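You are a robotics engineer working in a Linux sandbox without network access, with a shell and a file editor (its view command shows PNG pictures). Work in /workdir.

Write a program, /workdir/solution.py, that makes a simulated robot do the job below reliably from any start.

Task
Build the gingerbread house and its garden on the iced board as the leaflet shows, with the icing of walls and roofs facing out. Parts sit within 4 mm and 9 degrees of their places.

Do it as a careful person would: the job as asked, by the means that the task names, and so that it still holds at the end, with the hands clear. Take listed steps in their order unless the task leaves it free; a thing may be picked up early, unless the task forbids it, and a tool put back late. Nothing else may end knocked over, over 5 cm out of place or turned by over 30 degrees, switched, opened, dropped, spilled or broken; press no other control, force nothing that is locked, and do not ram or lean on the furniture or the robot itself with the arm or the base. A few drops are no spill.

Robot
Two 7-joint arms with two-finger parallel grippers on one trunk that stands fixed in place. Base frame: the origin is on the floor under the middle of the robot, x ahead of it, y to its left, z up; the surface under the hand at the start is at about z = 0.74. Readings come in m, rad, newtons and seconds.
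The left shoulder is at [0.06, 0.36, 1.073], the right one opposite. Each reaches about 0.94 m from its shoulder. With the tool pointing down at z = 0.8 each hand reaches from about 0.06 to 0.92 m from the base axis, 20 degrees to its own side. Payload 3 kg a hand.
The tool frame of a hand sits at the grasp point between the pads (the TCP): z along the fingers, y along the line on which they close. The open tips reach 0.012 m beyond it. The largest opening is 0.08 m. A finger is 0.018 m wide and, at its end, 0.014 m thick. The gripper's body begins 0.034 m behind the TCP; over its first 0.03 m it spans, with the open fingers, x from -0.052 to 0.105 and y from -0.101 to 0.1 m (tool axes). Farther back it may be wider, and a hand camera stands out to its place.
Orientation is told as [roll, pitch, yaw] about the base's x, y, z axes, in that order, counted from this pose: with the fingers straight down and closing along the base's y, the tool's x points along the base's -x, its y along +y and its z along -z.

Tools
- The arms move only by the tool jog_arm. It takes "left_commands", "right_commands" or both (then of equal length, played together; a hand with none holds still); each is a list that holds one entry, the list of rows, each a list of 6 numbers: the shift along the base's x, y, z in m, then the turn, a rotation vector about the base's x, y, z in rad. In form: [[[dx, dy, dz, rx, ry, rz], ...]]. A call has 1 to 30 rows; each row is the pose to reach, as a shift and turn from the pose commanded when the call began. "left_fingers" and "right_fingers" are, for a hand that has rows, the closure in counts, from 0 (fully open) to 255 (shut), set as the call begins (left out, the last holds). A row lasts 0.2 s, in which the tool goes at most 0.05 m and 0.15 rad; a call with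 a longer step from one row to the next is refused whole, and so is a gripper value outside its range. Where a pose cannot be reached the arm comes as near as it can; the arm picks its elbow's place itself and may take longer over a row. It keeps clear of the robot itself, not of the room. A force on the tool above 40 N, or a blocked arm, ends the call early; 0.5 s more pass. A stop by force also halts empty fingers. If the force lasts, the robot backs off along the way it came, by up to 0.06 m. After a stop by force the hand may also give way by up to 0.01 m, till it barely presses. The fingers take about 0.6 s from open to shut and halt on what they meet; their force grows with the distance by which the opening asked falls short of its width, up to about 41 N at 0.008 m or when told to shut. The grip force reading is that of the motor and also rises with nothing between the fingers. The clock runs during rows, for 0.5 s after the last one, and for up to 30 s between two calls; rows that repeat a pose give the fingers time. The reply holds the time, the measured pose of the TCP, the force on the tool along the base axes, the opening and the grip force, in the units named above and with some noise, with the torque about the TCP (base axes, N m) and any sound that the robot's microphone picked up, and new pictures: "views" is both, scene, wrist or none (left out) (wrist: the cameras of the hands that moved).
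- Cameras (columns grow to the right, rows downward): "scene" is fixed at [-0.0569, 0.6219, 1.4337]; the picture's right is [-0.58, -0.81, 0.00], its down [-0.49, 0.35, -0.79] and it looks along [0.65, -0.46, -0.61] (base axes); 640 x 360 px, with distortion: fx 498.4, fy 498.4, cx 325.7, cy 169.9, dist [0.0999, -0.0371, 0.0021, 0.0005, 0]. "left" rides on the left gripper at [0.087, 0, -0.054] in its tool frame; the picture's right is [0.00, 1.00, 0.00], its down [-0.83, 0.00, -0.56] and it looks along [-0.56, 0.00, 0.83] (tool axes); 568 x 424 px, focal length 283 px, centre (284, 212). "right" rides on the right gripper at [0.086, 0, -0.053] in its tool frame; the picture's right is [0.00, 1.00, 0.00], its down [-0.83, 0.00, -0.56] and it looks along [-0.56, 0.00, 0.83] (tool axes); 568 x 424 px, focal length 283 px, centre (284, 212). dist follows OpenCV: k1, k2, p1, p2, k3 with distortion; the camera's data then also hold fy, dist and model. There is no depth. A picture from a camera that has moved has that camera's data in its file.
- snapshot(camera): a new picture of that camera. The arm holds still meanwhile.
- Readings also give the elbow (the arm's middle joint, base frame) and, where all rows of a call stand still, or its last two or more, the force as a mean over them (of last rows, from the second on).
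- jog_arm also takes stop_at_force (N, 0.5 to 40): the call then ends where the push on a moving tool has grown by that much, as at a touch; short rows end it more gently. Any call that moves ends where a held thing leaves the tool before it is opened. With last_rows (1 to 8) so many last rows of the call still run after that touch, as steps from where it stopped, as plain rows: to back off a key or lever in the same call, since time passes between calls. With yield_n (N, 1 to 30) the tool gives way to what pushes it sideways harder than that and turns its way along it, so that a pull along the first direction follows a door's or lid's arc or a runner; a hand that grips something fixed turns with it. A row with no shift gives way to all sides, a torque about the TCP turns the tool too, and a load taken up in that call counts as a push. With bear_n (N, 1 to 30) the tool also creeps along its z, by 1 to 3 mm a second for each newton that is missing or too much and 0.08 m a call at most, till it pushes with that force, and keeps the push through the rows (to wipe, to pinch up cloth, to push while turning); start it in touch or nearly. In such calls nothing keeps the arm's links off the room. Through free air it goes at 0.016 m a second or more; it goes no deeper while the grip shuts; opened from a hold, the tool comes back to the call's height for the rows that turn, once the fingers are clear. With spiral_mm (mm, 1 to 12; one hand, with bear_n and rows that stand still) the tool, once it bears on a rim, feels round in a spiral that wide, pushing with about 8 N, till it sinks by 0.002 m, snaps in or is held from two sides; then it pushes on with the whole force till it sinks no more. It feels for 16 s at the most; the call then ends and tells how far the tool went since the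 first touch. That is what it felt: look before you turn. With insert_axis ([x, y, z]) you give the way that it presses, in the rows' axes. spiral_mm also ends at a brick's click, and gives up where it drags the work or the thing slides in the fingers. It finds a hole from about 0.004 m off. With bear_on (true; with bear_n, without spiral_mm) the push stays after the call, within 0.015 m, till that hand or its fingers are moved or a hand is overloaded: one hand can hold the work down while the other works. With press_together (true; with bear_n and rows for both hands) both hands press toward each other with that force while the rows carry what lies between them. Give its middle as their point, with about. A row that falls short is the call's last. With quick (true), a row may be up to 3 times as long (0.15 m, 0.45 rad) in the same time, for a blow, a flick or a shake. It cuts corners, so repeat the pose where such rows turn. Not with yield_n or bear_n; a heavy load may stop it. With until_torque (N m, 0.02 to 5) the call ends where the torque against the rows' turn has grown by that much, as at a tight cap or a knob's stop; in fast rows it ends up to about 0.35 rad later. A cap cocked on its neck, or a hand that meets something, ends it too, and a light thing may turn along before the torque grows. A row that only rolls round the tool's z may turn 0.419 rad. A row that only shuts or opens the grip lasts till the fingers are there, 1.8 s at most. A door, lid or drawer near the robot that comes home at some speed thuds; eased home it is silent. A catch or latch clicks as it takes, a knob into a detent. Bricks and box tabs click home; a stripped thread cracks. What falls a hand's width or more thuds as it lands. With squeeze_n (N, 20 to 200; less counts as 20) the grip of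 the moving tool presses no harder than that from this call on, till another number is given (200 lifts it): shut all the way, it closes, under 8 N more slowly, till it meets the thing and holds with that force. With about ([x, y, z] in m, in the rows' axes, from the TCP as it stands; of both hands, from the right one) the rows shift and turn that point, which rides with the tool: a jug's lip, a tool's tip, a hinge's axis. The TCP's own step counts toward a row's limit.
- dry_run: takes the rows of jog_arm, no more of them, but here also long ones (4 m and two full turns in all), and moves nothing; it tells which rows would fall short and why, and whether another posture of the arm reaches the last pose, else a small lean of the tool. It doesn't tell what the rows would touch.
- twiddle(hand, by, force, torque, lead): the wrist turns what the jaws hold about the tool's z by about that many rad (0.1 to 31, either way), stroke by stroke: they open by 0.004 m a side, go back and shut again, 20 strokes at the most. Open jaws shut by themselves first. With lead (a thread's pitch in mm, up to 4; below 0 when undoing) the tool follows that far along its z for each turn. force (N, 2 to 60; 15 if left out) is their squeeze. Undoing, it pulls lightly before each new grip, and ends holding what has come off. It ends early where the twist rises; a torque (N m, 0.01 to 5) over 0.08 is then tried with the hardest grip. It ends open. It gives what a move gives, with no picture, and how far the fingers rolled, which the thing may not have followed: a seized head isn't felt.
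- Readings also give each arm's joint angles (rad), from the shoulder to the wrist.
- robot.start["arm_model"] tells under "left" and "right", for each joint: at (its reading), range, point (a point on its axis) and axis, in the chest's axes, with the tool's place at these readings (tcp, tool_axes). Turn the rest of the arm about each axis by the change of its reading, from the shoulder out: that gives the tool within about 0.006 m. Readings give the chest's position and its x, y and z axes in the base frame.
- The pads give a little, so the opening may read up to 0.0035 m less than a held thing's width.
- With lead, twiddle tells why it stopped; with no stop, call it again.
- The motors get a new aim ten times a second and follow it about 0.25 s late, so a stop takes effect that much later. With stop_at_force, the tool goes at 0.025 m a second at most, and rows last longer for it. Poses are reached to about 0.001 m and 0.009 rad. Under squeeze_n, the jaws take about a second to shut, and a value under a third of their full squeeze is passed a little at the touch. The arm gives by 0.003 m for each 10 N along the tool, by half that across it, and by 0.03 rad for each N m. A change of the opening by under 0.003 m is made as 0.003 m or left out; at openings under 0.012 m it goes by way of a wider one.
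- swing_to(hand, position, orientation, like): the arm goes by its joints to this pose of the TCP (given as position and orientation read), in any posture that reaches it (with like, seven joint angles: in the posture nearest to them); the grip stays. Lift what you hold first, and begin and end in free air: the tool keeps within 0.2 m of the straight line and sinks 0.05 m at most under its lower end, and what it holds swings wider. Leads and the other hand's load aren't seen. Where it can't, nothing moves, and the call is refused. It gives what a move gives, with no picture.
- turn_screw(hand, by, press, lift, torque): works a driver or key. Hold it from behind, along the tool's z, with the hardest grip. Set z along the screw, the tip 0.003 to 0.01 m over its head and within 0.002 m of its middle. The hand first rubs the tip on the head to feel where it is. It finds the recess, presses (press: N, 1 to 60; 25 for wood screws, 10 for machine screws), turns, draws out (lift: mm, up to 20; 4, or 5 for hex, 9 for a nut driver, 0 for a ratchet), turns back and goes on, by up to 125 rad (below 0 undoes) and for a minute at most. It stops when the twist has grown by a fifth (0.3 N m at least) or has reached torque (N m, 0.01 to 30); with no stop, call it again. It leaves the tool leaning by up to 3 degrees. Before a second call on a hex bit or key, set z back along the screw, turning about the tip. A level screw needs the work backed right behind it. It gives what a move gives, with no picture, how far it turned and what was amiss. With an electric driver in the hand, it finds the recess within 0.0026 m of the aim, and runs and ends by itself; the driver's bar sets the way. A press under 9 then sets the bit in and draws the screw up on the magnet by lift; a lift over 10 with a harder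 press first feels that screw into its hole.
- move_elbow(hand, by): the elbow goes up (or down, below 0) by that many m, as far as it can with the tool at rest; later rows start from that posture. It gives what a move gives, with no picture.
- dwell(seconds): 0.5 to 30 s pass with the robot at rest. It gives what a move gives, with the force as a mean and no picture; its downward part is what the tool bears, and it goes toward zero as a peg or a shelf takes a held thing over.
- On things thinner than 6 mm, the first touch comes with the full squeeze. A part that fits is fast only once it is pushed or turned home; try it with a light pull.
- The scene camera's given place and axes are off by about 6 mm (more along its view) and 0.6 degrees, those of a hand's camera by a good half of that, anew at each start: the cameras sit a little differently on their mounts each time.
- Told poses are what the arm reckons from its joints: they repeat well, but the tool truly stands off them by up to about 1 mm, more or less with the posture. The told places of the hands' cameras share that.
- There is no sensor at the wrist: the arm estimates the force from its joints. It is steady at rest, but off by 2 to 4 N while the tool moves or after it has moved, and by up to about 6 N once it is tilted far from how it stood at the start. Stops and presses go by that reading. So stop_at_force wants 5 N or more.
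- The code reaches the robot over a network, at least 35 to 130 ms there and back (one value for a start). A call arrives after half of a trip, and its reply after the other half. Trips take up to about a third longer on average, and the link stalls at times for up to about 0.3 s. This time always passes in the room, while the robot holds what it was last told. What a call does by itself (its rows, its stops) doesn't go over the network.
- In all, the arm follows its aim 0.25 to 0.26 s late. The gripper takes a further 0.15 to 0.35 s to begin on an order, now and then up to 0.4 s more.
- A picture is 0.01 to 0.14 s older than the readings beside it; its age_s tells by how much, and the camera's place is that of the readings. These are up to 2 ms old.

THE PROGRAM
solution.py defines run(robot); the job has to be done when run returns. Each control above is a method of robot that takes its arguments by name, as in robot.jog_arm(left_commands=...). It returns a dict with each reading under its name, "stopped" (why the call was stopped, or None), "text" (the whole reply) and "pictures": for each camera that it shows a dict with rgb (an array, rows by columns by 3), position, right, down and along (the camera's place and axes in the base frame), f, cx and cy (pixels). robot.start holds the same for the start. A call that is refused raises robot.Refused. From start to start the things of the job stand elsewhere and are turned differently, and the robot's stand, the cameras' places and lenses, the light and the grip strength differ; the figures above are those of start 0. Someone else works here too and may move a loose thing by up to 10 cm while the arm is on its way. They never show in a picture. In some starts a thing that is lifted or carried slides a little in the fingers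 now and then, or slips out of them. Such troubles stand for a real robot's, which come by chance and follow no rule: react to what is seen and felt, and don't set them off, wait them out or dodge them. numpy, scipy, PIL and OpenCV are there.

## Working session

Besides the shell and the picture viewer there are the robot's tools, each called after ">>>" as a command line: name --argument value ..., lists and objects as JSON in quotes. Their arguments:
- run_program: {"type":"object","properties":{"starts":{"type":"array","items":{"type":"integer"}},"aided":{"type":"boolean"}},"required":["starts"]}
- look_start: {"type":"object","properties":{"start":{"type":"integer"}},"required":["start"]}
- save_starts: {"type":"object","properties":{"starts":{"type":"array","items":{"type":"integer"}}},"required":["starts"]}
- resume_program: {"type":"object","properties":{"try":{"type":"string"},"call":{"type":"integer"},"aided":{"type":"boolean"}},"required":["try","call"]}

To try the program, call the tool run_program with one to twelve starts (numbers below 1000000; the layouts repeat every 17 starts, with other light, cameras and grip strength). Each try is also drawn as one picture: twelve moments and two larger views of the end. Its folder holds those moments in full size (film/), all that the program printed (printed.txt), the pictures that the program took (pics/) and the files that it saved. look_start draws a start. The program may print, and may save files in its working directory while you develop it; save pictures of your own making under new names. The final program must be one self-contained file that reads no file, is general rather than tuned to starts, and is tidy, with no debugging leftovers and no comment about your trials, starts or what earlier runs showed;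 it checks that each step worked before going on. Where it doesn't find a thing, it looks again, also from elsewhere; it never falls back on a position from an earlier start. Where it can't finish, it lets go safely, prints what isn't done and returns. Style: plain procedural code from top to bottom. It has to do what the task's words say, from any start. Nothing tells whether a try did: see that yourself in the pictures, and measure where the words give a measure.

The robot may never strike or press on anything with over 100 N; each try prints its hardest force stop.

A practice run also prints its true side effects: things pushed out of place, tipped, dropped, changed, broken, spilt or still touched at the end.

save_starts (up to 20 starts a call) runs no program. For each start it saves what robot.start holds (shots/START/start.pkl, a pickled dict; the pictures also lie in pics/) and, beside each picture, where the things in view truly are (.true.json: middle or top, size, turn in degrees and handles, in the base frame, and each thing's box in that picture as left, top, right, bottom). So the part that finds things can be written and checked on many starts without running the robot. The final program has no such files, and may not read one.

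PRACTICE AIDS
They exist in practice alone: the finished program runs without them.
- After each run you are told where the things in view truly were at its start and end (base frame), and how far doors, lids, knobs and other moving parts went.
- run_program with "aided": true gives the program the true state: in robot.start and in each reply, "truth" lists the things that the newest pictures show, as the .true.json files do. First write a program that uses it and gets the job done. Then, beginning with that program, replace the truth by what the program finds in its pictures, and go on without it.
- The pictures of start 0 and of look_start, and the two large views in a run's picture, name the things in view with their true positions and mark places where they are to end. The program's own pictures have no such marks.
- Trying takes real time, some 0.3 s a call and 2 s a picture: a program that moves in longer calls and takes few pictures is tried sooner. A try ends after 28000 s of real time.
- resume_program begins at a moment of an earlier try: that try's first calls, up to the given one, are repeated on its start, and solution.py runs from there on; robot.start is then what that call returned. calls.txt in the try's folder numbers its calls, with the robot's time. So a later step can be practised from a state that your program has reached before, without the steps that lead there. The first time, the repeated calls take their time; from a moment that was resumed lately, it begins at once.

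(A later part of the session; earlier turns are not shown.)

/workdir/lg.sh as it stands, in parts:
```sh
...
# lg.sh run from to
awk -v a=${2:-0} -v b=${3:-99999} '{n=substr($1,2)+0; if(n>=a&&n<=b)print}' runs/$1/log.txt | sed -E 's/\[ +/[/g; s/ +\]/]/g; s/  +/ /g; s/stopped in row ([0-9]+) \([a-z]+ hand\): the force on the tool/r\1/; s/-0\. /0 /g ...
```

```bash
cd /workdir; for f in runs/0*/log.txt; do r=$(dirname $f | sed 's/runs\///'); grep -B4 "slipped out" $f | grep "opening\|left the tool\|slipped" | sed -E 's/stopped in row/r/; s/\((left|right) hand\): the held thing left the tool; the comm?a?n?d?//; s/ +/ /g' | awk -v r=$r '/opening/{o=$4" "$5" "$6" t"$2} /STOP/{s=$2" "$(NF-2)$(NF-1)$NF} /slipped/{print r, $5,$6,$7, "|",o,"|",s; o="";s=""}'; done | sed 's/slipped//; s/ out//' | cut -c1-130; ls runs/*/log.txt | wc -l; cat runs/029_start139/printed.txt | tail -5
```

```text
018_start104 door  | 0.0059 F [1.2, t485s] | 497s] [0.5172,-0.1975,0.8262]
019_start121 roof  | 0.0196 F [-0.6, t586s] | 586s] [0.489,-0.2022,0.7875]
019_start121 chimney  | 0.0334 F [-0.8, t863s] | 865s] [0.8917,0.4002,0.8422]
019_start121 tall fir tip | 0.0348 F [-1.4, t1224s] | 1226s] [0.6437,0.3238,0.9048]
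019_start134 yellow gumdrop  | 0.0156 F [-0.1, t1153s] | 1155s] [0.6311,0.4295,0.809]
019_start134 yellow gumdrop  | 0.0156 F [-0.1, t1250s] | 1252s] [0.5965,0.3653,0.8137]
019_start134 yellow gumdrop  | 0.0247 F [1.2, t2681s] | 2683s] [0.6201,0.4114,0.7859]
019_start134 yellow gumdrop  | 0.0245 F [-0.4, t3186s] | 3188s] [0.6342,0.4882,0.7772]
020_start123 roof  | 0.0174 F [-0.9, t792s] | 808s] [0.5598,0.5675,0.9513]
020_start127 fence  |  | 1730s] [0.745,-0.345,0.8042]
023_start120 door  | 0.006 w6.0 21.6 t401s] | 404s] [0.5712,-0.2001,0.8678]
023_start120 door  | 0.0476 w50.3 5.2 t531s] | 531s] [0.578,-0.1746,0.7662]
023_start127 door  | 0.006 w6.0 20.9 t375s] | 378s] [0.5306,-0.301,0.8384]
023_start129 fence  | 0.0067 w6.0 18.8 t1576s] | 1576s] [0.5595,-0.335,0.8023]
025_start131 tall fir tip | 0.0364 w37.0 5.7 t873s] | 875s] [0.706,0.3656,0.8904]
029_start139 window gable  | 0.0048 w6.0 18.8 t463s] | 463s] [0.8358,-0.2443,0.8615]
029_start139 window gable  | 0.0622 w65.1 4.2 t578s] | 581s] [0.7922,-0.2647,0.8247]
029_start139 window gable  | 0.0622 w65.1 4.6 t690s] | 693s] [0.7901,-0.2635,0.825]
029_start139 window gable  | 0.0624 w65.1 4.2 t814s] | 817s] [0.77,-0.2667,0.8288]
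029_start139 window gable  | 0.0625 w65.1 4.9 t927s] | 930s] [0.7509,-0.1651,0.8338]
029_start139 window gable  | 0.0622 w65.1 8.5 t1044s] | 1044s] [0.7126,-0.1778,0.7677]
029_start139 window gable  | 0.0589 w65.1 4.4 t1155s] | 1157s] [0.6389,-0.1828,0.8579]
029_start139 window gable  | 0.0672 w73.3 4.2 t1670s] | 1670s] [0.6347,-0.1679,0.7897]
029_start139 window gable  | 0.0587 w65.1 4.5 t1960s] | 1962s] [0.643,-0.0976,0.9096]
029_start139 door  | 0.005 w6.0 18.7 t2391s] | 2393s] [0.6402,-0.2883,0.8221]
029_start139 yellow gumdrop  | 0.0154 w17.2 11.0 t4112s] | 4115s] [0.5828,0.3346,0.8351]
53
the right hand did not get hold of the short fir tip: the fingers shut to 22 mm
the short fir tip has slid in the right hand
the yellow gumdrop slipped out of the left hand
no yellow gumdrop was found
2146 calls 4507s real 849s cpu 955MB
```

```bash
cd /workdir; cat src/g_plan.py
```

```text
# ---------------------------------------------------------------------------------------------------
# Choosing grips. A grip is the tool's pose in the part's frame. A stop is a pose of the part in which
# it is taken up or let go. A hold is a hand with a grip, at a stop.
# ---------------------------------------------------------------------------------------------------

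STAND_OFF = 55 * MM               # how far back along the fingers a hand waits and looks before it grips
SPARE = 12 * MM                   # how much wider than the part the fingers open to take it
RELEASE = 7 * MM                  # and to let it go
HOVER = 20 * MM                   # how far a carried part stays above the height from which it goes straight down
AWKWARD = 6                       # the cost from which a part is rather set down and taken anew
PAD = np.stack(np.meshgrid(np.linspace(-8, 8, 7), 0, np.linspace(-5, 10, 7)), -1).reshape(-1, 3) * MM


def tool_frames(closing):
    """The tool's rotations that close along this line, one for each way of coming at it."""
    first = unit(np.cross(closing, (0, 1, 0) if abs(closing[1]) < 0.9 else (1, 0, 0)))
    for angle in np.arange(0, 360, 15) * DEG:
        z = np.cos(angle) * first + np.sin(angle) * np.cross(closing, first)
        for y in (closing, -closing):
            yield np.c_[np.cross(y, z), y, z]


def face_grips(shape):
    """Grips on a plate's two faces, with their widths and costs."""
    solid = shape["solids"][0]
    for rotation in tool_frames(np.array([0.0, 1.0, 0.0])):
        local = (shape["skin"] - shape["middle"]) @ rotation
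        for side in np.arange(-7, 8) * 9 * MM:
            strip = local[np.abs(local[:, 0] - side) < 6 * MM, 2]
            for depth in (2, 7, 13, 20) if len(strip) else ():
                grip = frame(rotation, shape["middle"] + rotation @ (side, 0, strip.min() + depth * MM))
                cover = np.mean(outline_distance(solid, carry(grip, PAD)) < 0)
                if cover > 0.4:
                    yield grip, 6 * MM, 1.5 * (1 - cover) ** 2 + 0.025 * max(13 - depth, 0) + 25 * abs(grip[0, 3])


def pinch_grips(shape):
    """Grips on the shape's pinches, with their widths and costs."""
    for a, b in np.array(shape["pinches"]) * MM:
        on_rim = abs(a[1]) < MM and shape["box"][1, 1] < 4 * MM
        for rotation in tool_frames(unit(b - a)):
            depths = [(0, 3), (0, -1), (0, -4.5)] + [(0, -3)] * ("pointed" in shape) + [(-5, -5), (5, -5)] * (not on_rim)
            if on_rim and abs(rotation[1, 2]) > 0.6:
                slant = rotation[1, 0] * np.sign(rotation[1, 2])
                lowest = 10.5 * abs(rotation[1, 2]) + 9 * abs(slant)
                side = -6 * np.sign(slant) * (abs(slant) > 0.1)
                depths.append((side, (2.1 - lowest - side * slant) / abs(rotation[1, 2])))
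            for side, depth in depths:
                grip = frame(rotation, (a + b) / 2 + rotation @ (side, 0, depth) * MM)
                lever = np.linalg.norm(np.cross((a + b) / 2 - shape["middle"], rotation[:, 1]))
                cost = 0.8 * on_rim + 0.07 * (3 - depth) + 0.05 * abs(side) + (60 if is_round(shape) else 6) * lever
                yield grip, np.linalg.norm(b - a), cost + 0.4 * ("pointed" in shape and depth < -4)


def pad_inset(points):
    """How far points in the tool's frame lie inside the outline of the pads."""
    return np.minimum(9 * MM - np.abs(points[:, 0]), 8.25 * MM - np.abs(points[:, 2] - 2.5 * MM))


def only_pads_touch(shape, grip, width):
    """Whether the hand can come into this grip, and touches the shape there with its pads only.

    The links behind the pads press much harder. So a soft shape has to be widest where the pads lie on it."""
    local = carry(inverse(grip), shape["skin"])
    between = local[(np.abs(local[:, 0]) < 14 * MM) & (local[:, 2] < 13 * MM), 1]
    if "soft" in shape and (np.abs(between) > width / 2 + 0.2 * MM).any():
        return False
    own, deeper = gather(-1, [(shape["skin"], 0)]), grip @ shift(z=1.2 * MM + shape.get("icing", 0))
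    return (boxes_clearance(own, deeper, hand_boxes(width + 2 * MM), MM) > 0.25 * MM
            and boxes_clearance(own, grip @ shift(z=-12 * MM), hand_boxes(width + SPARE), 2 * MM) > MM)


def grips_of(shape):
    """All grips in which the shape sits squarely between the pads."""
    if "grips" not in shape:
        options = list(pinch_grips(shape)) + (list(face_grips(shape)) if shape["plate"] else [])
        shape["grips"] = [SimpleNamespace(grip=grip, width=width, cost=cost)
                          for grip, width, cost in options if only_pads_touch(shape, grip, width)]
    return shape["grips"]


def make_stop(rest, rise, spare, cost=0, up=UP, drag=(0, 0, 0), fall=0, lean=0):
    """A stop. A part may be let go a little over the pose in which it comes to rest, and leaning."""
    return SimpleNamespace(pose=shifted(rest, fall * UP) @ turn(x=lean), rest=rest, rise=rise, up=up,
                           lift=(rise + HOVER) * up, spare=spare, cost=cost, drag=drag)


def source_stops(job, part):
    """The poses in which the resting part can be taken. An upright plate may be tipped a little by the fingers."""
    pose, shape = part["pose"], part["shape"]
    rise = max([10 * MM] + [each["rise"] for each in STEPS if each["kind"] == part["kind"]
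                            and np.linalg.norm((job.board["pose"] @ each["pose"] - pose)[:2, 3]) < 0.03])
    if is_round(shape):
        pose = pose @ turn(z=np.arctan2(-pose[2, 0], pose[2, 1]))
        return [make_stop(pose @ twin, rise, SPARE) for twin in shape["twins"]]
    if not (shape["plate"] and pose[2, 2] > 0.93 and pose[2, 3] < job.table + BOARD_HEIGHT - 4 * MM):
        return [make_stop(pose, rise, SPARE)]
    lean = np.arctan2(pose[2, 1], pose[2, 2])
    stops = []
    for angle in np.array([0, -5, 5, -9, 9]) * DEG:
        tipped, change = pose @ turn(x=angle - lean), abs(angle - lean)
        spare = SPARE + 2 * change * shape["box"][1, 2]
        stops.append(make_stop(tipped, rise, spare, 0.1 * abs(angle) / DEG + 0.02 * change / DEG, tipped[:3, 2]))
    return stops


def dragged_stops(job, part, around):
    """The poses to which a closing finger can slide a part that lies free, and in which it is then taken."""
    shape, stops = part["shape"], []
    lines = np.unique(np.round([unit(np.subtract(b, a)) for a, b in shape["pinches"]], 3), axis=0)
    for stop in source_stops(job, part) if not is_racked(job, part) else ():
        for line in [line for line in lines @ stop.pose[:3, :3].T if abs(line[2]) < 0.1]:
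            for length in np.array([-24, -12, 12, 24]) * MM:
                drag = length * unit(line * (1, 1, 0))
                pose = shifted(stop.pose, drag)
                if boxes_clearance(around, shifted(pose, 2 * MM * UP), shape["box"][None]) > 1 * MM:
                    stops.append(make_stop(pose, stop.rise, SPARE + 2 * abs(length), 50 * abs(length), drag=drag))
    return stops


def goal_stops(shape, goal, rise):
    """The poses in which the part may be let go at its goal. A gumdrop may fall the last bit into its hole."""
    falls = (0, 2.5 * MM, 5 * MM) if is_round(shape) else (0,)
    return [make_stop(goal @ twin, rise - fall, RELEASE, 100 * fall + (k > 0 and shape["plate"]), fall=fall)
            for k, twin in enumerate(shape["twins"]) for fall in falls]


def table_spots(job, count):
    """Random places on the table, to both sides of the board."""
    spots = job.random.uniform((-0.14, 0.18, -BOARD_HEIGHT), (0.05, 0.45, -BOARD_HEIGHT), (count, 3))
    spots[::2, 1] *= -1
    return carry(job.board["pose"], spots)


def half_foot(shape):
    return shape["corners"][shape["corners"][:, 2] < 8 * MM, 0].max()


def groove_stops(shape, grooves, around, cost):
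    """Free places where a plate can stand in a groove. A groove is a pose on its floor, and its ends along x."""
    foot, poses = half_foot(shape), []
    for pose, (low, high) in grooves:
        count = np.ceil((high - low - 2 * foot) / 0.03 - 0.01).astype(int) + 1 if high - low > 2 * foot - 0.1 * MM else 0
        poses += [pose @ shift(x=along) @ facing for along in np.linspace(low + foot, high - foot, count)
                  for facing in (np.eye(4), ABOUT_FACE)]
    body = shape["box"][None] + ((0, 0, 10 * MM), (0, 0, 0))
    return [make_stop(pose, SLOT_DEPTH, RELEASE, cost) for pose in poses
            if boxes_clearance(without_floor(around), pose, body) > 1.5 * MM]


def slot_stops(job, part, around):
    """The board's free slots in which a plate can stand for a moment, within reach of both hands."""
    slots = [(job.board["pose"] @ step["pose"], half_foot(SHAPES[step["kind"]]) * np.array([-1, 1]))
             for step in STEPS if SHAPES[step["kind"]]["plate"] and not step["rests_on"]]
    return groove_stops(part["shape"], slots, around, 2) if part["shape"]["plate"] else []


def table_stops(job, shape, around):
    """Free places on the table where the shape can lie.

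    A gumdrop that was taken lying can't be turned quite upright there. It is let go leaning, and rights itself."""
    poses = np.array([shift(*spot) @ turn(z=job.random.uniform(-np.pi, np.pi)) @ rest @ shift(*-shape["middle"])
                      for rest in shape["rests"] for spot in table_spots(job, 120)])
    poses[:, 2, 3] += job.table - lowest_corner(shape, poses)
    costs = [crowding(around, pose, shape) for pose in poses]
    releases = [(0, 0)] + [(3.2 * MM, lean * DEG) for lean in (-20, 20) if is_round(shape)]
    return [make_stop(poses[k], 0, RELEASE, costs[k] + 400 * fall, fall=fall, lean=lean)
            for k in np.argsort(costs)[:40 * len(shape["rests"])] if costs[k] < 0.75 for fall, lean in releases]


def waiting_stops(job, part, around):
    """Free places off the board where the part can wait: in the racks for a plate, else on the table."""
    if not part["shape"]["plate"]:
        return table_stops(job, part["shape"], around)
    racks = [(rack["pose"] @ shift(z=RACK_FLOOR), rack["shape"]["box"][:, 0] + (5 * MM, -5 * MM))
             for rack in job.fixtures[2:]]
    return groove_stops(part["shape"], racks, around, 0)


def other_stops(job, part):
    """The places where the part can wait, but for the one where it is."""
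    return [stop for stop in waiting_stops(job, part, surroundings(job, [part]))
            if (np.array(gap_between(stop.rest, part["pose"])) > (0.03, 0.5)).any()]


def crowding(around, pose, shape):
    """From 0, for a shape in the open, to 1, for one that touches something."""
    return 1 - boxes_clearance(without_floor(around), pose, shape["box"][None], 60 * MM) / (60 * MM)


def without_floor(around):
    return SimpleNamespace(**{**vars(around), "table": -1})


def room_taken(job, hold, shape):
    """Points with margins that mark the room which a hold needs for its hand, its arm and its part."""
    arm, stop = job.arms[hold.hand], hold.stop
    tool = stop.pose @ hold.grip
    tools = np.array([tool, shifted(tool, stop.lift), tool @ shift(z=-STAND_OFF)])
    balls = link_balls(arm, solve_joints(arm, tools, np.tile(hold.joints, (3, 1)))[0])
    groups = [group for pose in tools for group in hand_points(pose, hold.width + stop.spare)]
    return groups + [(carry(shifted(stop.pose, stop.lift), shape["skin"]), 15 * MM), (balls.reshape(-1, 3), LINK_RADIUS)]


def near(around, point, radius):
    keep = np.linalg.norm(around.points - point, axis=1) < radius + around.margins
    keep[0] = True
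    return SimpleNamespace(points=around.points[keep], margins=around.margins[keep], table=around.table, slabs=around.slabs)


def stop_clearance(around, tool, width, stop):
    """The hand's clearance where it takes or leaves a part: on its way in and out, and while it lifts the part."""
    wide, shut = hand_boxes(width + stop.spare), hand_boxes(width)
    tests = [(tool @ shift(z=-back), wide) for back in (0, 12 * MM, 30 * MM, STAND_OFF)]
    tests += [(tool, hand_boxes(width + spare)) for spare in np.arange(SPARE, stop.spare - SPARE, 2 * SPARE)]
    tests += [(shifted(tool, stop.lift * share), shut) for share in (0.25, 0.6, 1)]
    least = np.inf
    for pose, boxes in tests:
        least = min(least, boxes_clearance(around, pose, boxes, 8 * MM))
        if least < -MM:
            break
    return least


def holds_at(job, hand, grips, stops, around, needed=0.6 * MM):
    """For each of the grips that serves at one of the stops, the best such hold, under the grip's number."""
    if not grips or not stops:
        return {}
    tools = (np.array([stop.pose for stop in stops])[:, None] @ np.array([each.grip for each in grips])).reshape(-1, 4, 4)
    at, number = np.divmod(np.arange(len(tools)), len(grips))
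    corners = placed_points(tools, box_corners(hand_boxes(0)))
    askew = np.linalg.norm(np.cross(np.array([stop.drag for stop in stops])[at], tools[:, :3, 1]), axis=1)
    opening = np.array([each.width for each in grips])[number] + np.array([stop.spare for stop in stops])[at]
    keep = np.flatnonzero((tools[:, 2, 2] < 0.1) & (corners[..., 2] > floor_height(job, corners) + needed).all(1)
                          & (askew < 2 * MM) & (opening < FULL_OPENING + SPARE / 2))
    cost, joints = np.full(len(tools), np.inf), np.zeros((len(tools), 7))
    joints[keep], strain = solve_joints(job.arms[hand], tools[keep])
    cost[keep] = np.array([stop.cost for stop in stops])[at[keep]] + 0.6 * strain + 0.7 * (1 + tools[keep, 2, 2])
    for moved in (tools @ shift(z=-STAND_OFF), shifted(tools, np.array([stop.lift for stop in stops])[at])):
        keep = np.flatnonzero(np.isfinite(cost))
        cost[keep] += 0.1 * solve_joints(job.arms[hand], moved[keep], joints[keep])[1]
    cost += setbacks_at(job, hand, tools, 15 * MM)
    zones = [near(around, stop.pose[:3, 3], 0.35) for stop in stops]
    balls = link_balls(job.arms[hand], joints)
    holds, tried = {}, np.zeros(len(grips), int)
    for k in np.argsort(cost)[:np.isfinite(cost).sum()]:
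        g, stop = number[k], stops[at[k]]
        if g in holds and (cost[k] + grips[g].cost > holds[g].cost or tried[g] > 4):
            continue
        gap = stop_clearance(zones[at[k]], tools[k], grips[g].width, stop)
        if gap > needed and links_clearance(zones[at[k]], balls[k]) > 5 * MM:
            tried[g] += 1
            total = cost[k] + grips[g].cost + 1.5 * (1 - gap / (8 * MM)) ** 3 + 1.5 * max(1 - gap / (2.5 * MM), 0)
            if g not in holds or total < holds[g].cost:
                holds[g] = SimpleNamespace(hand=hand, grip=grips[g].grip, width=grips[g].width, cost=total, stop=stop,
                                           joints=joints[k], gap=gap)
    return holds


def all_holds(job, grips, stops, around):
    return [hold for hand in HANDS for hold in holds_at(job, hand, grips, stops, around).values()]


def first_holds(job, part, around):
    """The holds in which the resting part can be taken, but for those that have failed time and again."""
    def usable(stops):
        return [hold for hold in all_holds(job, grips_of(part["shape"]), stops, around)
                if setbacks_at(job, hold.hand, (hold.stop.pose @ hold.grip)[None], 15 * MM) < 3]

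    return usable(source_stops(job, part)) or usable(dragged_stops(job, part, around))


def hands_fit_together(giver, taker):
    """Whether both hands have room on the part, also while the one comes and the other goes."""
    if giver.grip[:3, 2] @ taker.grip[:3, 2] > 0.6:
        return False
    for still, moving in ((giver, taker), (taker, giver)):
        around = gather(-1, hand_points(still.grip, still.width + SPARE))
        boxes = hand_boxes(moving.width + SPARE)
        for back, needed in ((0, 3 * MM), (0.02, 3 * MM), (STAND_OFF, HANDS_APART + 3 * MM)):
            if boxes_clearance(around, moving.grip @ shift(z=-back), boxes, needed) < needed:
                return False
    return True


def find_meeting(job, part, giver, taker, around):
    """A pose of the part, low over a free place, at which it can pass from one hold to the other."""
    if not hands_fit_together(giver, taker):
        return None
    shape, count = part["shape"], 6000
    poses = np.tile(np.eye(4), (count, 1, 1))
    poses[:, :3, :3] = Rotation.from_quat(job.random.normal(size=(count, 4))).as_matrix()
    spots = carry(job.board["pose"], job.random.uniform((-0.11, -0.32, 0.04), (0, 0.32, 0.24), (count, 3)))
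    poses = shifted(poses, spots) @ shift(*-shape["middle"])
    fingers = {hold.hand: (poses @ hold.grip)[:, :3, 2] for hold in (giver, taker)}
    left, right = fingers["left"], fingers["right"]
    keep = (np.maximum(left[:, 2], right[:, 2]) < 0.25) & (left[:, 1] < right[:, 1])
    poses, spots = poses[keep], spots[keep]
    standing = around.points[around.points[:, 2] > job.table + BOARD_HEIGHT + 4 * MM][::20]
    crowd = np.exp(-np.sum((spots[:, None, :2] - standing[:, :2]) ** 2, 2) / 0.07 ** 2).max(1, initial=0)
    cost, balls = 4 * (spots[:, 2] - job.table) + crowd, {}
    for hold in (giver, taker):
        joints, strain = solve_joints(job.arms[hold.hand], poses @ hold.grip)
        cost += strain + 0.3 * (1 + fingers[hold.hand][keep, 2])
        cost += 0.3 * solve_joints(job.arms[hold.hand], poses @ hold.grip @ shift(z=-STAND_OFF), joints)[1]
        balls[hold.hand] = link_balls(job.arms[hold.hand], joints)
    for k in np.argsort(cost)[:min(np.isfinite(cost).sum(), 60)]:
        gaps = [boxes_clearance(around, poses[k], shape["box"][None])]
        for hold, other in ((giver, taker), (taker, giver)):
            tool = poses[k] @ hold.grip
            arm = gather(job.table, [(balls[other.hand][k], LINK_RADIUS + 20 * MM)])
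            for zone in (around, arm):
                gaps += [boxes_clearance(zone, tool @ shift(z=-back), hand_boxes(FULL_OPENING)) for back in (0, STAND_OFF)]
                gaps.append(links_clearance(zone, balls[hold.hand][k]))
        if min(gaps) > 20 * MM:
            return poses[k]
    return None


def varied(holds, count):
    """For each hand, that many of its cheapest holds. Those that differ clearly from cheaper ones come first."""
    kept = []
    for hand in HANDS:
        unlike, alike = [], []
        for hold in sorted((hold for hold in holds if hold.hand == hand), key=lambda each: each.cost):
            twin = any((np.abs(other.grip - hold.grip)[:3] < (0.3, 0.3, 0.3, 14 * MM)).all() for other in unlike[:count])
            (alike if twin else unlike).append(hold)
        kept += (unlike + alike)[:count]
    return kept


def carrying(job, starts, stops, around, needed=0.6 * MM):
    """The cheapest plan in which one of the holds takes the part to one of the stops, or None."""
    plans = []
    for hand in HANDS:
        own = [hold for hold in starts if hold.hand == hand]
        for number, last in holds_at(job, hand, own, stops, around, needed).items():
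            plans.append(SimpleNamespace(first=own[number], last=last, cost=last.cost))
    return min(plans, key=lambda plan: plan.cost, default=None)


def by_way_of_a_rest(job, part, starts, ends, rests, around, most=np.inf, needed=2 * MM):
    """The cheapest plan that sets the part down where a last hold can take it up at less than that cost, or None."""
    plans = []
    for stop in rests:
        plan = carrying(job, starts, [stop], around)
        again = plan and carrying(job, ends, source_stops(job, dict(part, pose=stop.rest)), around, needed)
        if again and again.cost < most:
            plans.append((plan.cost + again.cost, plan))
    return min(plans, key=lambda pair: pair[0])[1] if plans else None


def by_passing(job, part, starts, ends, around):
    """The cheapest plan that passes the part from one of the first holds to one of the last, or None."""
    pairs = sorted(((a, b) for a in starts for b in ends if a.hand != b.hand), key=lambda pair: pair[0].cost + pair[1].cost)
    for giver, taker in pairs:
        meeting = find_meeting(job, part, giver, taker, around)
        if meeting is not None:
            return SimpleNamespace(first=giver, last=None, taker=taker, meeting=meeting)
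    return None


def by_passing_twice(job, part, starts, ends, around):
    """A plan that passes the part to a hold from which it can be passed back to one of the last holds, or None."""
    for hand in HANDS:
        givers, takers = [[hold for hold in holds if hold.hand == hand][:12] for holds in (starts, ends)]
        between = [SimpleNamespace(hand=OTHER[hand], **vars(each)) for each in grips_of(part["shape"])]
        for middle in varied(between, 200) if givers and takers else ():
            if (any(hands_fit_together(giver, middle) for giver in givers)
                    and by_passing(job, part, [middle], takers, around)):
                plan = by_passing(job, part, givers, [middle], around)
                if plan:
                    return plan
    return None


def find_plan(job, part, stops, without=()):
    """The next leg of the part's way to one of the stops: a first hold, and a last hold or a meeting of the hands."""
    around = surroundings(job, [part, *without])
    grips = grips_of(part["shape"])
    starts = [SimpleNamespace(hand=hand, grip=inverse(job.in_hand[hand]), width=job.width[hand], cost=0)
              for hand in HANDS if job.held[hand] is part]
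    needed = -0.5 * MM if starts else 0.6 * MM
    starts = starts or first_holds(job, part, around)
    direct = carrying(job, starts, stops, around, needed)
    if not starts or not stops or (direct and direct.cost < AWKWARD):
        return direct
    ends = varied(all_holds(job, grips, stops, around), 40)
    starts, rests = varied(starts, 25), waiting_stops(job, part, around) + slot_stops(job, part, around)
    return (by_way_of_a_rest(job, part, starts, ends, rests, around, direct.cost - 1 if direct else np.inf) or direct
            or by_passing(job, part, starts, ends, around) or by_passing_twice(job, part, starts, ends, around))


def turning_plan(job, part):
    """A plan that lays a plate down anew, turned so that it can be passed to a hand that stands it in a rack, or None."""
    shape, around = part["shape"], surroundings(job, [part])
    if not shape["plate"]:
        return None
    grips, rests = grips_of(shape), table_stops(job, shape, around)
    takers = varied(all_holds(job, grips, waiting_stops(job, part, around), around), 40)
    givers = [hold for hold in all_holds(job, grips, rests, around) if by_passing(job, part, [hold], takers, around)]
    return by_way_of_a_rest(job, part, varied(first_holds(job, part, around), 25), givers, rests, around, needed=0.6 * MM)


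def clearing_plan(job, part, stops, spare):
    """Where spare parts are in the part's way: one of them, and a plan that sets it aside. Else None twice."""
    places = np.array([middle_of(part)] + [stop.pose[:3, 3] for stop in stops[:1]])
    others = sorted(((np.linalg.norm(places - middle_of(other), axis=1).min(), k) for k, other in enumerate(spare)
                     if other is not part))
    others = [spare[k] for distance, k in others[:5] if distance < 0.25]
    for count in range(1, len(others) + 1):
        plan = find_plan(job, part, stops, others[:count])
        if plan is None:
            continue
        room = [group for hold in (plan.first, plan.last) if hasattr(hold, "stop")
                for group in room_taken(job, hold, part["shape"])]
        room = gather(-1, room)
        gaps = [boxes_clearance(room, other["pose"], other["shape"]["box"][None]) for other in others[:count]]
        for other in [others[k] for k in np.argsort(gaps, kind="stable")]:
            aside = [stop for stop in other_stops(job, other)
                     if boxes_clearance(room, stop.pose, other["shape"]["box"][None]) > 10 * MM]
            plan = find_plan(job, other, aside)
            if plan:
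                return other, plan
    return None, None
```

```bash
cd /workdir; ls runs/029_start139 | grep -v pkl; cat tail_log.py | head -150; grep -n -i "crack\|sound\|snap" runs/029_start139/calls.txt | head; sed -n '1150,1160p' runs/029_start139/calls.txt | cut -c1-250
```

```text
calls.txt
film
film.png
log.txt
pics
printed.txt
solution.py
import pickle,time,traceback,json
np.set_printoptions(suppress=True,linewidth=200,precision=2)
LOG=open('log.txt','w');CNT=[0];JOB=[None];ONLY=globals().get('ONLY',99);SAVE=globals().get('SAVE',True)
def log(*a):
    j=JOB[0];print(f"[{CNT[0]} {j.reading['t'] if j else 0:.0f}s]",*a,file=LOG,flush=True)
def slim(v): return {k:x for k,x in v.items() if k not in('image','maps','depth','known','gains','edges')}
def state(job):
    return dict(parts=[(p['kind'],p['pose']) for p in job.parts],held={h:[i for i,p in enumerate(job.parts) if p is job.held[h]] for h in HANDS},in_hand=dict(job.in_hand),width=dict(job.width),board=job.board and job.board['pose'],table=job.table,
      leaflet=job.leaflet and job.leaflet['pose'],racks=[(f['pose'],f['shape']['box']) for f in job.fixtures[2:]],mount=job.mount,offset=job.offset,bias=job.bias,sag=dict(job.sag),balance=job.balance,lens=job.lens,arms=job.arms,aim=dict(job.aim),setbacks=job.setbacks,
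      reading={k:v for k,v in job.reading.items() if k!='pictures'},calls=CNT[0])
def dump(name,job,views=(),**k):
    if SAVE:
        vs=[]
        for v in views:
            v=slim(v);p=dict(v['picture']);p['rgb']=cv2.imencode('.jpg',p['rgb'][...,::-1],[1,97,cv2.IMWRITE_JPEG_SAMPLING_FACTOR,cv2.IMWRITE_JPEG_SAMPLING_FACTOR_444])[1];v['picture']=p;vs.append(v)
        pickle.dump(dict(state(job),views=vs,**k),open(f'd{CNT[0]:04d}_{name}.pkl','wb'))
def tw(T): t=to_twist(T);return f"{(t[:3]*1000).round(1)}{np.degrees(t[3:]).round(1)}"
def rel(a,b): return f"{((a[:3,3]-b[:3,3])*1000).round(1)}{np.degrees(rotation_vector(a@inverse(b))).round(1)}"
def tru(job,part,pose):
    T=[t for t in job.reading.get('truth') or [] if part['kind'].split()[-1] in t['name']]
    if not T: return ''
    c=carry(pose,part['shape']['corners']);c=(c.min(0)+c.max(0))/2;t=min(T,key=lambda t:np.linalg.norm(c-t['centre']))
    return f" TRUE{((np.array(t['centre'])-c)*1000).round(1)} yaw{t['yaw']} tilt{t['tilt']}"
def desc(h,base=None):
    T=(h.stop.pose if base is None else base)@h.grip if base is not None or hasattr(h,'stop') else h.grip
    return f"{h.hand[0]} w{h.width*1000:.0f} p{(h.grip[:3,3]*1000).round().astype(int)} z{T[:3,2].round(2)} c{h.cost:.1f}"+(f" g{h.gap*1000:.1f} s{h.stop.cost:.1f}" if hasattr(h,'gap') else '')
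def wrap(name,before=None,after=None):
    f=globals()[name]
    def g(*a,**k):
        c=before(*a,**k) if before else None;t0=time.process_time()
        r=f(*a,**k)
        if after: after(r,time.process_time()-t0,*a,**k)
        return r
    globals()[name]=g
class Spy:
    def __init__(s,r): s.r=r;s.start=r.start;s.Refused=r.Refused
    def __getattr__(s,n):
        def f(**k):
            CNT[0]+=1;r=getattr(s.r,n)(**k)
            if n=='jog_arm' and r['stopped']:
                h='left' if 'left_commands' in k else 'right';log('  STOP',h,r['stopped'][:70],'F',r[h+'_ft_force'],'at',r[h+'_position'])
            return r
        return f
GOAL=[None]
wrap('find_plan',None,lambda P,t,job,part,stops,without=():log("  try without",[p["kind"] for p in without],bool(P)) if without else (dump('plan',job,part=[i for i,p in enumerate(job.parts) if p is part][0],stops=stops),log('PLAN',part['kind'],f'{t:.0f}s',P and (desc(P.first)+' > '+(desc(P.last)+(' GOAL' if any(P.last.stop is s for s in stops) else ' REST') if P.last else 'MEET '+desc(P.taker,P.meeting)+str(P.meeting[:3,3]))))))
wrap('pushing_plan',None,lambda P,t,job,part:log('PUSH',part['kind'],f'{t:.0f}s',P and (P.hand,P.opening,tw(P.start),P.stroke*1000)))
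wrap('rough_plan',None,lambda P,t,job,part:log('ROUGH',part['kind'],f'{t:.0f}s',P and desc(P.first)))
wrap('turning_plan',None,lambda P,t,job,part:log('TURN',part['kind'],f'{t:.0f}s',P and desc(P.first)+' > '+desc(P.last)))
wrap('set_down',lambda job,hand:log('SETDOWN',hand))
wrap('glance_over',None,lambda r,t,job,*a:job.doubts and log('  DOUBTS',job.doubts,f'{t:.0f}s'))
wrap('put',lambda job,part,hold:GOAL.__setitem__(0,hold.stop.pose))
wrap('watch',None,lambda r,t,job,hold,*a:log('  watch',f'{t:.0f}s',job.watching and (tw(job.watching.aim@job.lens[job.watching.hand]),job.watching.shown is not None and round(job.watching.shown[2,3]-job.watching.pose[2,3],2))))
def _hb(job,hand,views,*a): PRE[0]=shifted(tool_pose(job,hand),job.sag[hand])@job.in_hand[hand]
def _held(r,t,job,hand,views,*a):
    p=job.held[hand];fit=TR[0];dump('held',job,views,hand=hand,fit=fit.pose,start=PRE[0])
    g=GOAL[0] if GOAL[0] is not None else fit.pose
    log(f"  held s{fit.sureness:.2f} n{fit.evidence} {TR[1]} ch",rel(fit.pose,PRE[0]),'goal',rel(fit.pose,nearest_twin(p['shape'],fit.pose,g)),tru(job,p,fit.pose))
PRE=[None];TR=[None,None,None];ALL=[]
wrap('fit_held',_hb,_held)
def _tr(r,t,job,shape,pose,*a): TR[:]=r,('stay' if r is ALL[0] else f'MOVED from {ALL[0].sureness:.2f}')+f'/{len(ALL)}',pose;LAST[0]=(r,pose)
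wrap('tracked_fit',lambda *a:ALL.clear(),_tr)
LAST=[None]
wrap('judged_fit',None,lambda r,t,shape,pose,*a,**k:(LAST.__setitem__(0,(r,pose)),ALL.append(r) if len(ALL)<30 else 0))
def _tv(v,t,job,hand): VIEWS.append(v);del VIEWS[:-2]
VIEWS=[];wrap('take_view',None,_tv)
def _co(job,part,hold,tool):
    r,p=LAST[0];dump('grip',job,VIEWS[-1:],fit=r.pose,start=p,kind=part['kind']);log(f"  grip s{r.sureness:.2f} c{r.colour:.1f} n{r.evidence} {TR[1]}",rel(r.pose,p),tru(job,part,r.pose))
wrap('close_on',_co,lambda r,t,job,part,hold,tool:log('  opening',job.reading[hold.hand+'_opening'],f'w{hold.width*1e3:.1f}',grip_force(job,hold.hand),'F',job.reading[hold.hand+'_ft_force']))
def _cp(r,t,job,part,hand):
    dump('placed',job,VIEWS);log('  PLACED',part['kind'],f's{TR[0].sureness:.2f} n{TR[0].evidence} {TR[1]}',part['pose'] is not None and (rel(part['pose'],nearest_twin(part['shape'],part['pose'],GOAL[0]))+tru(job,part,part['pose'])))
wrap('check_placed',None,_cp)
_review=review
def review(job,part,views,doubt):
    old=part['pose'];_review(job,part,views,doubt)
    if part['pose'] is not old: log('  REVIEW',part['kind'],'lost' if part['pose'] is None else rel(part['pose'],old),f"s{LAST[0][0].sureness:.2f}")
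wrap('search_near',lambda job,point,views:dump('near',job,views,point=point),lambda r,t,job,point,views:log('  NEAR',point,f'{t:.0f}s missing',[p['kind'] for p in missing_parts(job)],len(r)))
wrap('search_table',lambda job:dump('table',job,job.overview),lambda r,t,job:log('  TABLE',f'{t:.0f}s missing',[p['kind'] for p in missing_parts(job)],len(r)))
wrap('calibrate',lambda job,views,things,r:len(things)>1 and dump('calib',job,views),lambda r,t,job,views,things,re:log('  CALIB',f'{r:.2f} {t:.0f}s',tw(things[0]['pose']),[(tw(job.mount[h]),(job.offset[h]*1000).round(1),(job.bias[h]*1000).round(1)) for h in HANDS]))
wrap('search',None,lambda r,t,job,shape,*a:log('    search',[k for k in SHAPES if SHAPES[k] is shape][0],r and f"s{r.sureness:.2f} {tw(r.pose)}") if job.fixtures[2:] and not job.overview or r is None or r.sureness<.6 else None)
_init=Trouble.__init__
def _ti(s,*a):
    _init(s,*a);log('TROUBLE',*a,LAST[0] and f"s{LAST[0][0].sureness:.2f} n{LAST[0][0].evidence}")
    if JOB[0].board: dump('trouble',JOB[0],VIEWS,fit=LAST[0] and LAST[0][0].pose)
Trouble.__init__=_ti
wrap('new_job',None,lambda job,t,robot:JOB.__setitem__(0,job))
T0=time.time()
def _wo(job,step):
    if STEPS.index(step)>=ONLY if False else [s['name'] for s in STEPS].index(step['name'])>=ONLY: raise SystemError('only')
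    if time.time()-T0>globals().get('CAP',9999): log('CAP');raise SystemError('cap')
    log('STEP',step['name'])
wrap('work_on',_wo)
_run=run
def run(robot):
    t0=time.time()
    try: _run(Spy(robot))
    except SystemError: pass
    except Exception: log(traceback.format_exc());print(traceback.format_exc()[-600:])
    job=JOB[0];dump('end',job);print(f'{CNT[0]} calls {time.time()-t0:.0f}s real {time.process_time():.0f}s cpu {__import__("resource").getrusage(0).ru_maxrss>>10}MB')
    if job.board:
        for st in STEPS:
            ps=[p for p in job.parts if p['kind']==st['kind'] and p['pose'] is not None];g=job.board['pose']@st['pose']
            if ps: p=min(ps,key=lambda p:misfit(p['shape'],p['pose'],g)[0]);log('END',st['name'],rel(p['pose'],nearest_twin(p['shape'],p['pose'],g)))
1150 2605.4 s jog_arm
1151 2606.2 s jog_arm
1152 2608.8 s jog_arm
1153 2611.1 s jog_arm
1154 2613.3 s jog_arm
1155 2614.1 s jog_arm
1156 2615.4 s jog_arm
1157 2617.5 s jog_arm
1158 2617.7 s dry_run
1159 2623.1 s jog_arm
1160 2624.6 s dry_run
```

```bash
cd /workdir; mkdir -p bak/src10; cp src/* bak/src10/; printf 'def run(robot):\n    print(robot.start["t"], robot.start["left_opening"], robot.start["right_opening"])\n' > solution.py
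```

```text
(no output)
```

>>> resume_program --try "runs/029_start139" --call 1157

```text
start 139: the program ran to its end; ended at 2618 s after 0 calls; force stops 0; side effects: gb door broken; gb door is still touched; picture: runs/030_start139/film.png
truly, at the start (base frame, m): gingerbread side wall middle [0.78, 0.245, 0.781], turned -90.0 degrees; gingerbread side wall middle [0.78, -0.245, 0.781], turned -90.0 degrees; gingerbread door gable middle [0.855, 0.245, 0.796], turned -90.0 degrees; gingerbread window gable middle [0.855, -0.245, 0.796], turned -90.0 degrees; gingerbread roof middle [0.579, 0.332, 0.75], turned 1.0 degrees; gingerbread roof middle [0.649, -0.55, 0.75], turned 121.0 degrees; gingerbread ridge middle [0.71, 0.245, 0.763], turned -90.0 degrees; gingerbread chimney middle [0.917, 0.288, 0.76], turned 94.0 degrees; gingerbread door middle [0.64, -0.41, 0.769], turned -90.0 degrees; tall fir foot middle [0.78, 0.385, 0.788], turned -90.0 degrees; tall fir tip middle [0.855, 0.385, 0.79], turned -90.0 degrees; short fir foot middle [0.78, -0.385, 0.776], turned -90.0 degrees; short fir tip middle [0.855, -0.385, 0.777], turned -90.0 degrees; gingerbread fence middle [0.71, -0.22, 0.764], turned -90.0 degrees; gingerbread fence middle [0.71, -0.33, 0.764], turned -90.0 degrees; gumdrop middle [0.687, 0.438, 0.752], turned 65.0 degrees
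truly, at the end (base frame, m): gingerbread side wall middle [0.76, 0.032, 0.791], turned 180.0 degrees; gingerbread side wall middle [0.76, -0.033, 0.791], turned 0.0 degrees; gingerbread door gable middle [0.716, 0.0, 0.814], turned -90.0 degrees; gingerbread window gable middle [0.586, -0.649, 0.743], turned 86.0 degrees; gingerbread roof middle [0.579, 0.332, 0.75], turned 1.0 degrees; gingerbread roof middle [0.651, -0.547, 0.75], turned 119.0 degrees; gingerbread ridge middle [0.71, 0.245, 0.763], turned -90.0 degrees; gingerbread chimney middle [0.917, 0.288, 0.76], turned 94.0 degrees; gingerbread door middle [0.616, -0.305, 0.887], turned 179.0 degrees; tall fir foot middle [0.78, 0.385, 0.788], turned -90.0 degrees; tall fir tip middle [0.855, 0.385, 0.79], turned -90.0 degrees; short fir tip middle [0.855, -0.385, 0.777], turned -90.0 degrees; gingerbread fence middle [0.677, -0.261, 0.743], turned -91.0 degrees; gumdrop middle [0.687, 0.438, 0.752], turned 65.0 degrees; gumdrop middle [0.636, 0.497, 0.752], turned 12.0 degrees; gumdrop middle [0.535, -0.053, 0.752], turned 71.0 degrees
2617.5 0.0178 0.0029
```

>>> resume_program --try "runs/029_start139" --call 1151

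```text
start 139: the program ran to its end; ended at 2606 s after 0 calls; force stops 0; side effects: gb door is still touched; picture: runs/031_start139/film.png
truly, at the start (base frame, m): gingerbread side wall middle [0.78, 0.245, 0.781], turned -90.0 degrees; gingerbread side wall middle [0.78, -0.245, 0.781], turned -90.0 degrees; gingerbread door gable middle [0.855, 0.245, 0.796], turned -90.0 degrees; gingerbread window gable middle [0.855, -0.245, 0.796], turned -90.0 degrees; gingerbread roof middle [0.579, 0.332, 0.75], turned 1.0 degrees; gingerbread roof middle [0.649, -0.55, 0.75], turned 121.0 degrees; gingerbread ridge middle [0.71, 0.245, 0.763], turned -90.0 degrees; gingerbread chimney middle [0.917, 0.288, 0.76], turned 94.0 degrees; gingerbread door middle [0.64, -0.41, 0.769], turned -90.0 degrees; tall fir foot middle [0.78, 0.385, 0.788], turned -90.0 degrees; tall fir tip middle [0.855, 0.385, 0.79], turned -90.0 degrees; short fir foot middle [0.78, -0.385, 0.776], turned -90.0 degrees; short fir tip middle [0.855, -0.385, 0.777], turned -90.0 degrees; gingerbread fence middle [0.71, -0.22, 0.764], turned -90.0 degrees; gingerbread fence middle [0.71, -0.33, 0.764], turned -90.0 degrees; gumdrop middle [0.687, 0.438, 0.752], turned 65.0 degrees
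truly, at the end (base frame, m): gingerbread side wall middle [0.76, 0.032, 0.791], turned 180.0 degrees; gingerbread side wall middle [0.76, -0.033, 0.791], turned 0.0 degrees; gingerbread door gable middle [0.716, 0.0, 0.814], turned -90.0 degrees; gingerbread window gable middle [0.586, -0.649, 0.743], turned 86.0 degrees; gingerbread roof middle [0.579, 0.332, 0.75], turned 1.0 degrees; gingerbread roof middle [0.651, -0.547, 0.75], turned 119.0 degrees; gingerbread ridge middle [0.71, 0.245, 0.763], turned -90.0 degrees; gingerbread chimney middle [0.917, 0.288, 0.76], turned 94.0 degrees; gingerbread door middle [0.616, -0.305, 0.887], turned 179.0 degrees; tall fir foot middle [0.78, 0.385, 0.788], turned -90.0 degrees; tall fir tip middle [0.855, 0.385, 0.79], turned -90.0 degrees; short fir tip middle [0.855, -0.385, 0.777], turned -90.0 degrees; gingerbread fence middle [0.677, -0.261, 0.743], turned -91.0 degrees; gumdrop middle [0.687, 0.438, 0.752], turned 65.0 degrees; gumdrop middle [0.636, 0.497, 0.752], turned 12.0 degrees; gumdrop middle [0.535, -0.053, 0.752], turned 71.0 degrees
2606.2 0.0043 0.0169
```

```bash
cd /workdir; cat solution.py; cat src/h_corner.py
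```

```text
def run(robot):
    print(robot.start["t"], robot.start["left_opening"], robot.start["right_opening"])
# ---------------------------------------------------------------------------------------------------
# Getting at a part that lies in a corner, or leans on something
# ---------------------------------------------------------------------------------------------------

def leaning_tools(job, count, lean):
    """Random rotations of the tool, with the fingers down but for a lean of about that much."""
    tools = np.tile(np.eye(4), (count, 1, 1))
    leans = Rotation.from_rotvec(job.random.normal(0, lean, (count, 3)) * (1, 1, 0))
    headings = Rotation.from_euler("z", job.random.uniform(0, 2 * np.pi, (count, 1)))
    tools[:, :3, :3] = (leans * headings).as_matrix() @ FINGERS_DOWN
    return tools


def rough_grip(job, part, points, tool):
    """The grip of the tool once it is centred on the part's points and clear of the floor, if that would hold."""
    for count in range(3):
        local = carry(inverse(tool), points)
        inset = pad_inset(local)
        if np.sum(inset > 2 * MM) < 4:
            return None
        low, high = local[inset > 0, 1].min(), local[inset > 0, 1].max()
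        tool = tool @ shift(y=(low + high) / 2)
        tips = carry(tool, box_corners(hand_boxes(high - low + SPARE)[[0, 3]]))
        lack = (floor_height(job, tips) + 1.5 * MM - tips[:, 2]).max()
        if lack <= 0 or count == 2:
            break
        tool = shifted(tool, (lack + 0.1 * MM) * UP)
    width, grip = high - low, inverse(part["pose"]) @ tool
    slope = max(reach[inset > -2 * MM].max() - reach[inset > 2 * MM].max() for reach in (local[:, 1], -local[:, 1]))
    one, other = [local[(inset > 0) & (np.abs(local[:, 1] - end) < 0.7 * MM), ::2] for end in (low, high)]
    slant = np.linalg.norm(one[:, None] - other, axis=2).min() / max(width, MM)
    if 5 * MM < width < 74 * MM and slope < 2.3 * MM and slant < 0.45 and only_pads_touch(part["shape"], grip, width):
        lever = np.linalg.norm(carry(inverse(grip), part["shape"]["middle"])[::2])
        shallow = max(one[:, 1].min(), other[:, 1].min(), 4 * MM) - 4 * MM
        return SimpleNamespace(grip=grip, width=width, cost=3 * slant + 400 * slope + 25 * lever + 250 * shallow)
    return None


def rough_plan(job, part):
    """A plan that gets the part up somehow, to lay it down in the open, or None."""
    points = carry(part["pose"], np.vstack([part["shape"]["edges"][::2, :3], part["shape"]["skin"]]))
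    around, holds = surroundings(job, [part]), []
    stops = [make_stop(part["pose"], 10 * MM, spare, cost) for spare, cost in ((SPARE, 0), (6 * MM, 1))]
    for _ in range(5):
        tools = leaning_tools(job, 6000, 0.35)
        tools[:, :3, 3] = job.random.choice(points, len(tools))
        tools[:, :3, 3] -= tools[:, :3, 2] * job.random.uniform(0, 7 * MM, (len(tools), 1))
        grips = [grip for grip in (rough_grip(job, part, points, tool) for tool in tools) if grip]
        holds += all_holds(job, grips, stops, around)
        if len(holds) > 20:
            break
    if not holds:
        return None
    return SimpleNamespace(first=SimpleNamespace(rough=True, **vars(min(holds, key=lambda hold: hold.cost))), last=None)


def laying_poses(job, hand):
    """Poses of the tool in which its load is just over a free spot of the table, the best for it to lie in first."""
    shape, around = job.held[hand]["shape"], surroundings(job, other_than=hand)
    boxes, tools = hand_boxes(job.width[hand] + SPARE), leaning_tools(job, 4000, 0.5)
    tools = shifted(tools, table_spots(job, len(tools)) - (tools @ job.in_hand[hand] @ shift(*shape["middle"]))[:, :3, 3])
    load, lowest = lowest_corner(shape, tools @ job.in_hand[hand]), placed_points(tools, box_corners(boxes))[..., 2].min(1)
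    fall = np.maximum(load - lowest + 2 * MM, 0)
    tools[:, 2, 3] += job.table + fall - load
    poses = tools @ job.in_hand[hand]
    tilt = np.arccos(np.clip(np.max([poses[:, 2, :3] @ rest[2, :3] for rest in shape["rests"]], 0), -1, 1))
    joints, strain = solve_joints(job.arms[hand], tools)
    cost = 2 * tilt + 150 * fall + strain + np.linalg.norm(tools[:, :2, 3] - job.aim[hand][:2, 3], axis=1)
    balls = link_balls(job.arms[hand], joints)
    free = [(cost[k] + 3 * crowding(around, poses[k], shape), k) for k in np.argsort(cost)[:400] if np.isfinite(cost[k])
            and all(boxes_clearance(without_floor(around), tools[k] @ shift(z=-back), boxes) > 8 * MM
                    for back in (0, STAND_OFF))
            and links_clearance(around, balls[k]) > 10 * MM]
    return [tools[k] for _, k in sorted(free)[:12]]


def pushing_ways(job, part, around):
    """The free ways by which the part can slide. Those after which it is easiest to take come first."""
    shape, ways = part["shape"], []
    skin = carry(part["pose"], shape["skin"][::2])
    loose = KDTree(np.vstack([carry(thing["pose"], thing["shape"]["skin"])
                              for thing in [job.leaflet] + resting_parts(job) if thing is not part]))
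    for way in [length * turn(z=angle * DEG)[:3, 0] for length in (0.035, 0.06) for angle in range(0, 360, 30)]:
        moved = dict(part, pose=shifted(part["pose"], way))
        ahead, out = middle_of(moved)[:2] - job.board["pose"][:2, 3]
        gaps = [loose.query(skin + share * way)[0].min() for share in np.linspace(0, 1.1, 12)]
        blocked = np.diff([intrusion(job, shape, each["pose"], [part]) for each in (part, moved)])[0] > 0.01
        if ahead > -0.15 and abs(out) < 0.5 and min(gaps) > min(gaps[0] - MM, 3 * MM) and not blocked:
            ways.append((len(all_holds(job, grips_of(shape), source_stops(job, moved), around)) + gaps[-1], way))
    return [way for _, way in sorted(ways, key=lambda pair: -pair[0])]


def fingers_behind(job, part, way, opening):
    """Poses of the tool with one finger's tip low down behind the part."""
    tools, middle, forth = leaning_tools(job, 3000, 0.27), middle_of(part), unit(way)
    skin, floor = carry(part["pose"], part["shape"]["skin"]), floor_height(job, middle)
    tip, other = [placed_points(tools, box_corners(box[None])) for box in hand_boxes(opening)[[0, 3]]]
    both = np.concatenate([tip, other], 1)
    front = tip if opening else both
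    places = middle - front.mean(1)
    places += np.outer((skin @ forth).min() - 5 * MM - places @ forth - (front @ forth).max(1), forth)
    places[:, 2] = floor + 2.5 * MM - both[..., 2].min(1)
    return shifted(tools, places)[tip[..., 2].min(1) - both[..., 2].min(1) < min(0.15 * np.ptp(skin[:, 2]), 5 * MM)]


def pushing_plan(job, part):
    """How a finger can slide a part out of a corner in which it cannot be taken, or None."""
    around, whole = [near(surroundings(job, without), middle_of(part), 0.4) for without in ([part], [])]
    back = shift(z=-STAND_OFF)
    hand = min(HANDS, key=lambda each: np.linalg.norm(job.arms[each]["points"][0] - middle_of(part)))
    for way, opening in product(pushing_ways(job, part, around), (0, FULL_OPENING)):
        starts, stroke = fingers_behind(job, part, way, opening), way + 5 * MM * unit(way)
        joints, cost = solve_joints(job.arms[hand], starts)
        for moved in (starts @ back, shifted(starts, stroke), shifted(starts, stroke) @ back):
            cost += solve_joints(job.arms[hand], moved, joints)[1]
        balls = link_balls(job.arms[hand], joints)
        for k in np.argsort(cost)[:np.isfinite(cost).sum()]:
            tests = [(whole, starts[k] @ shift(z=-share * STAND_OFF)) for share in (0, 0.5, 1)]
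            tests += [(around, shifted(starts[k], share * stroke) @ last)
                      for share in (0.5, 1) for last in (np.eye(4), back)]
            if (all(boxes_clearance(zone, tool, hand_boxes(opening), 5 * MM) > 0.5 * MM for zone, tool in tests)
                    and links_clearance(around, balls[k]) > 10 * MM):
                return SimpleNamespace(hand=hand, opening=opening, start=starts[k], stroke=stroke)
    return None
```

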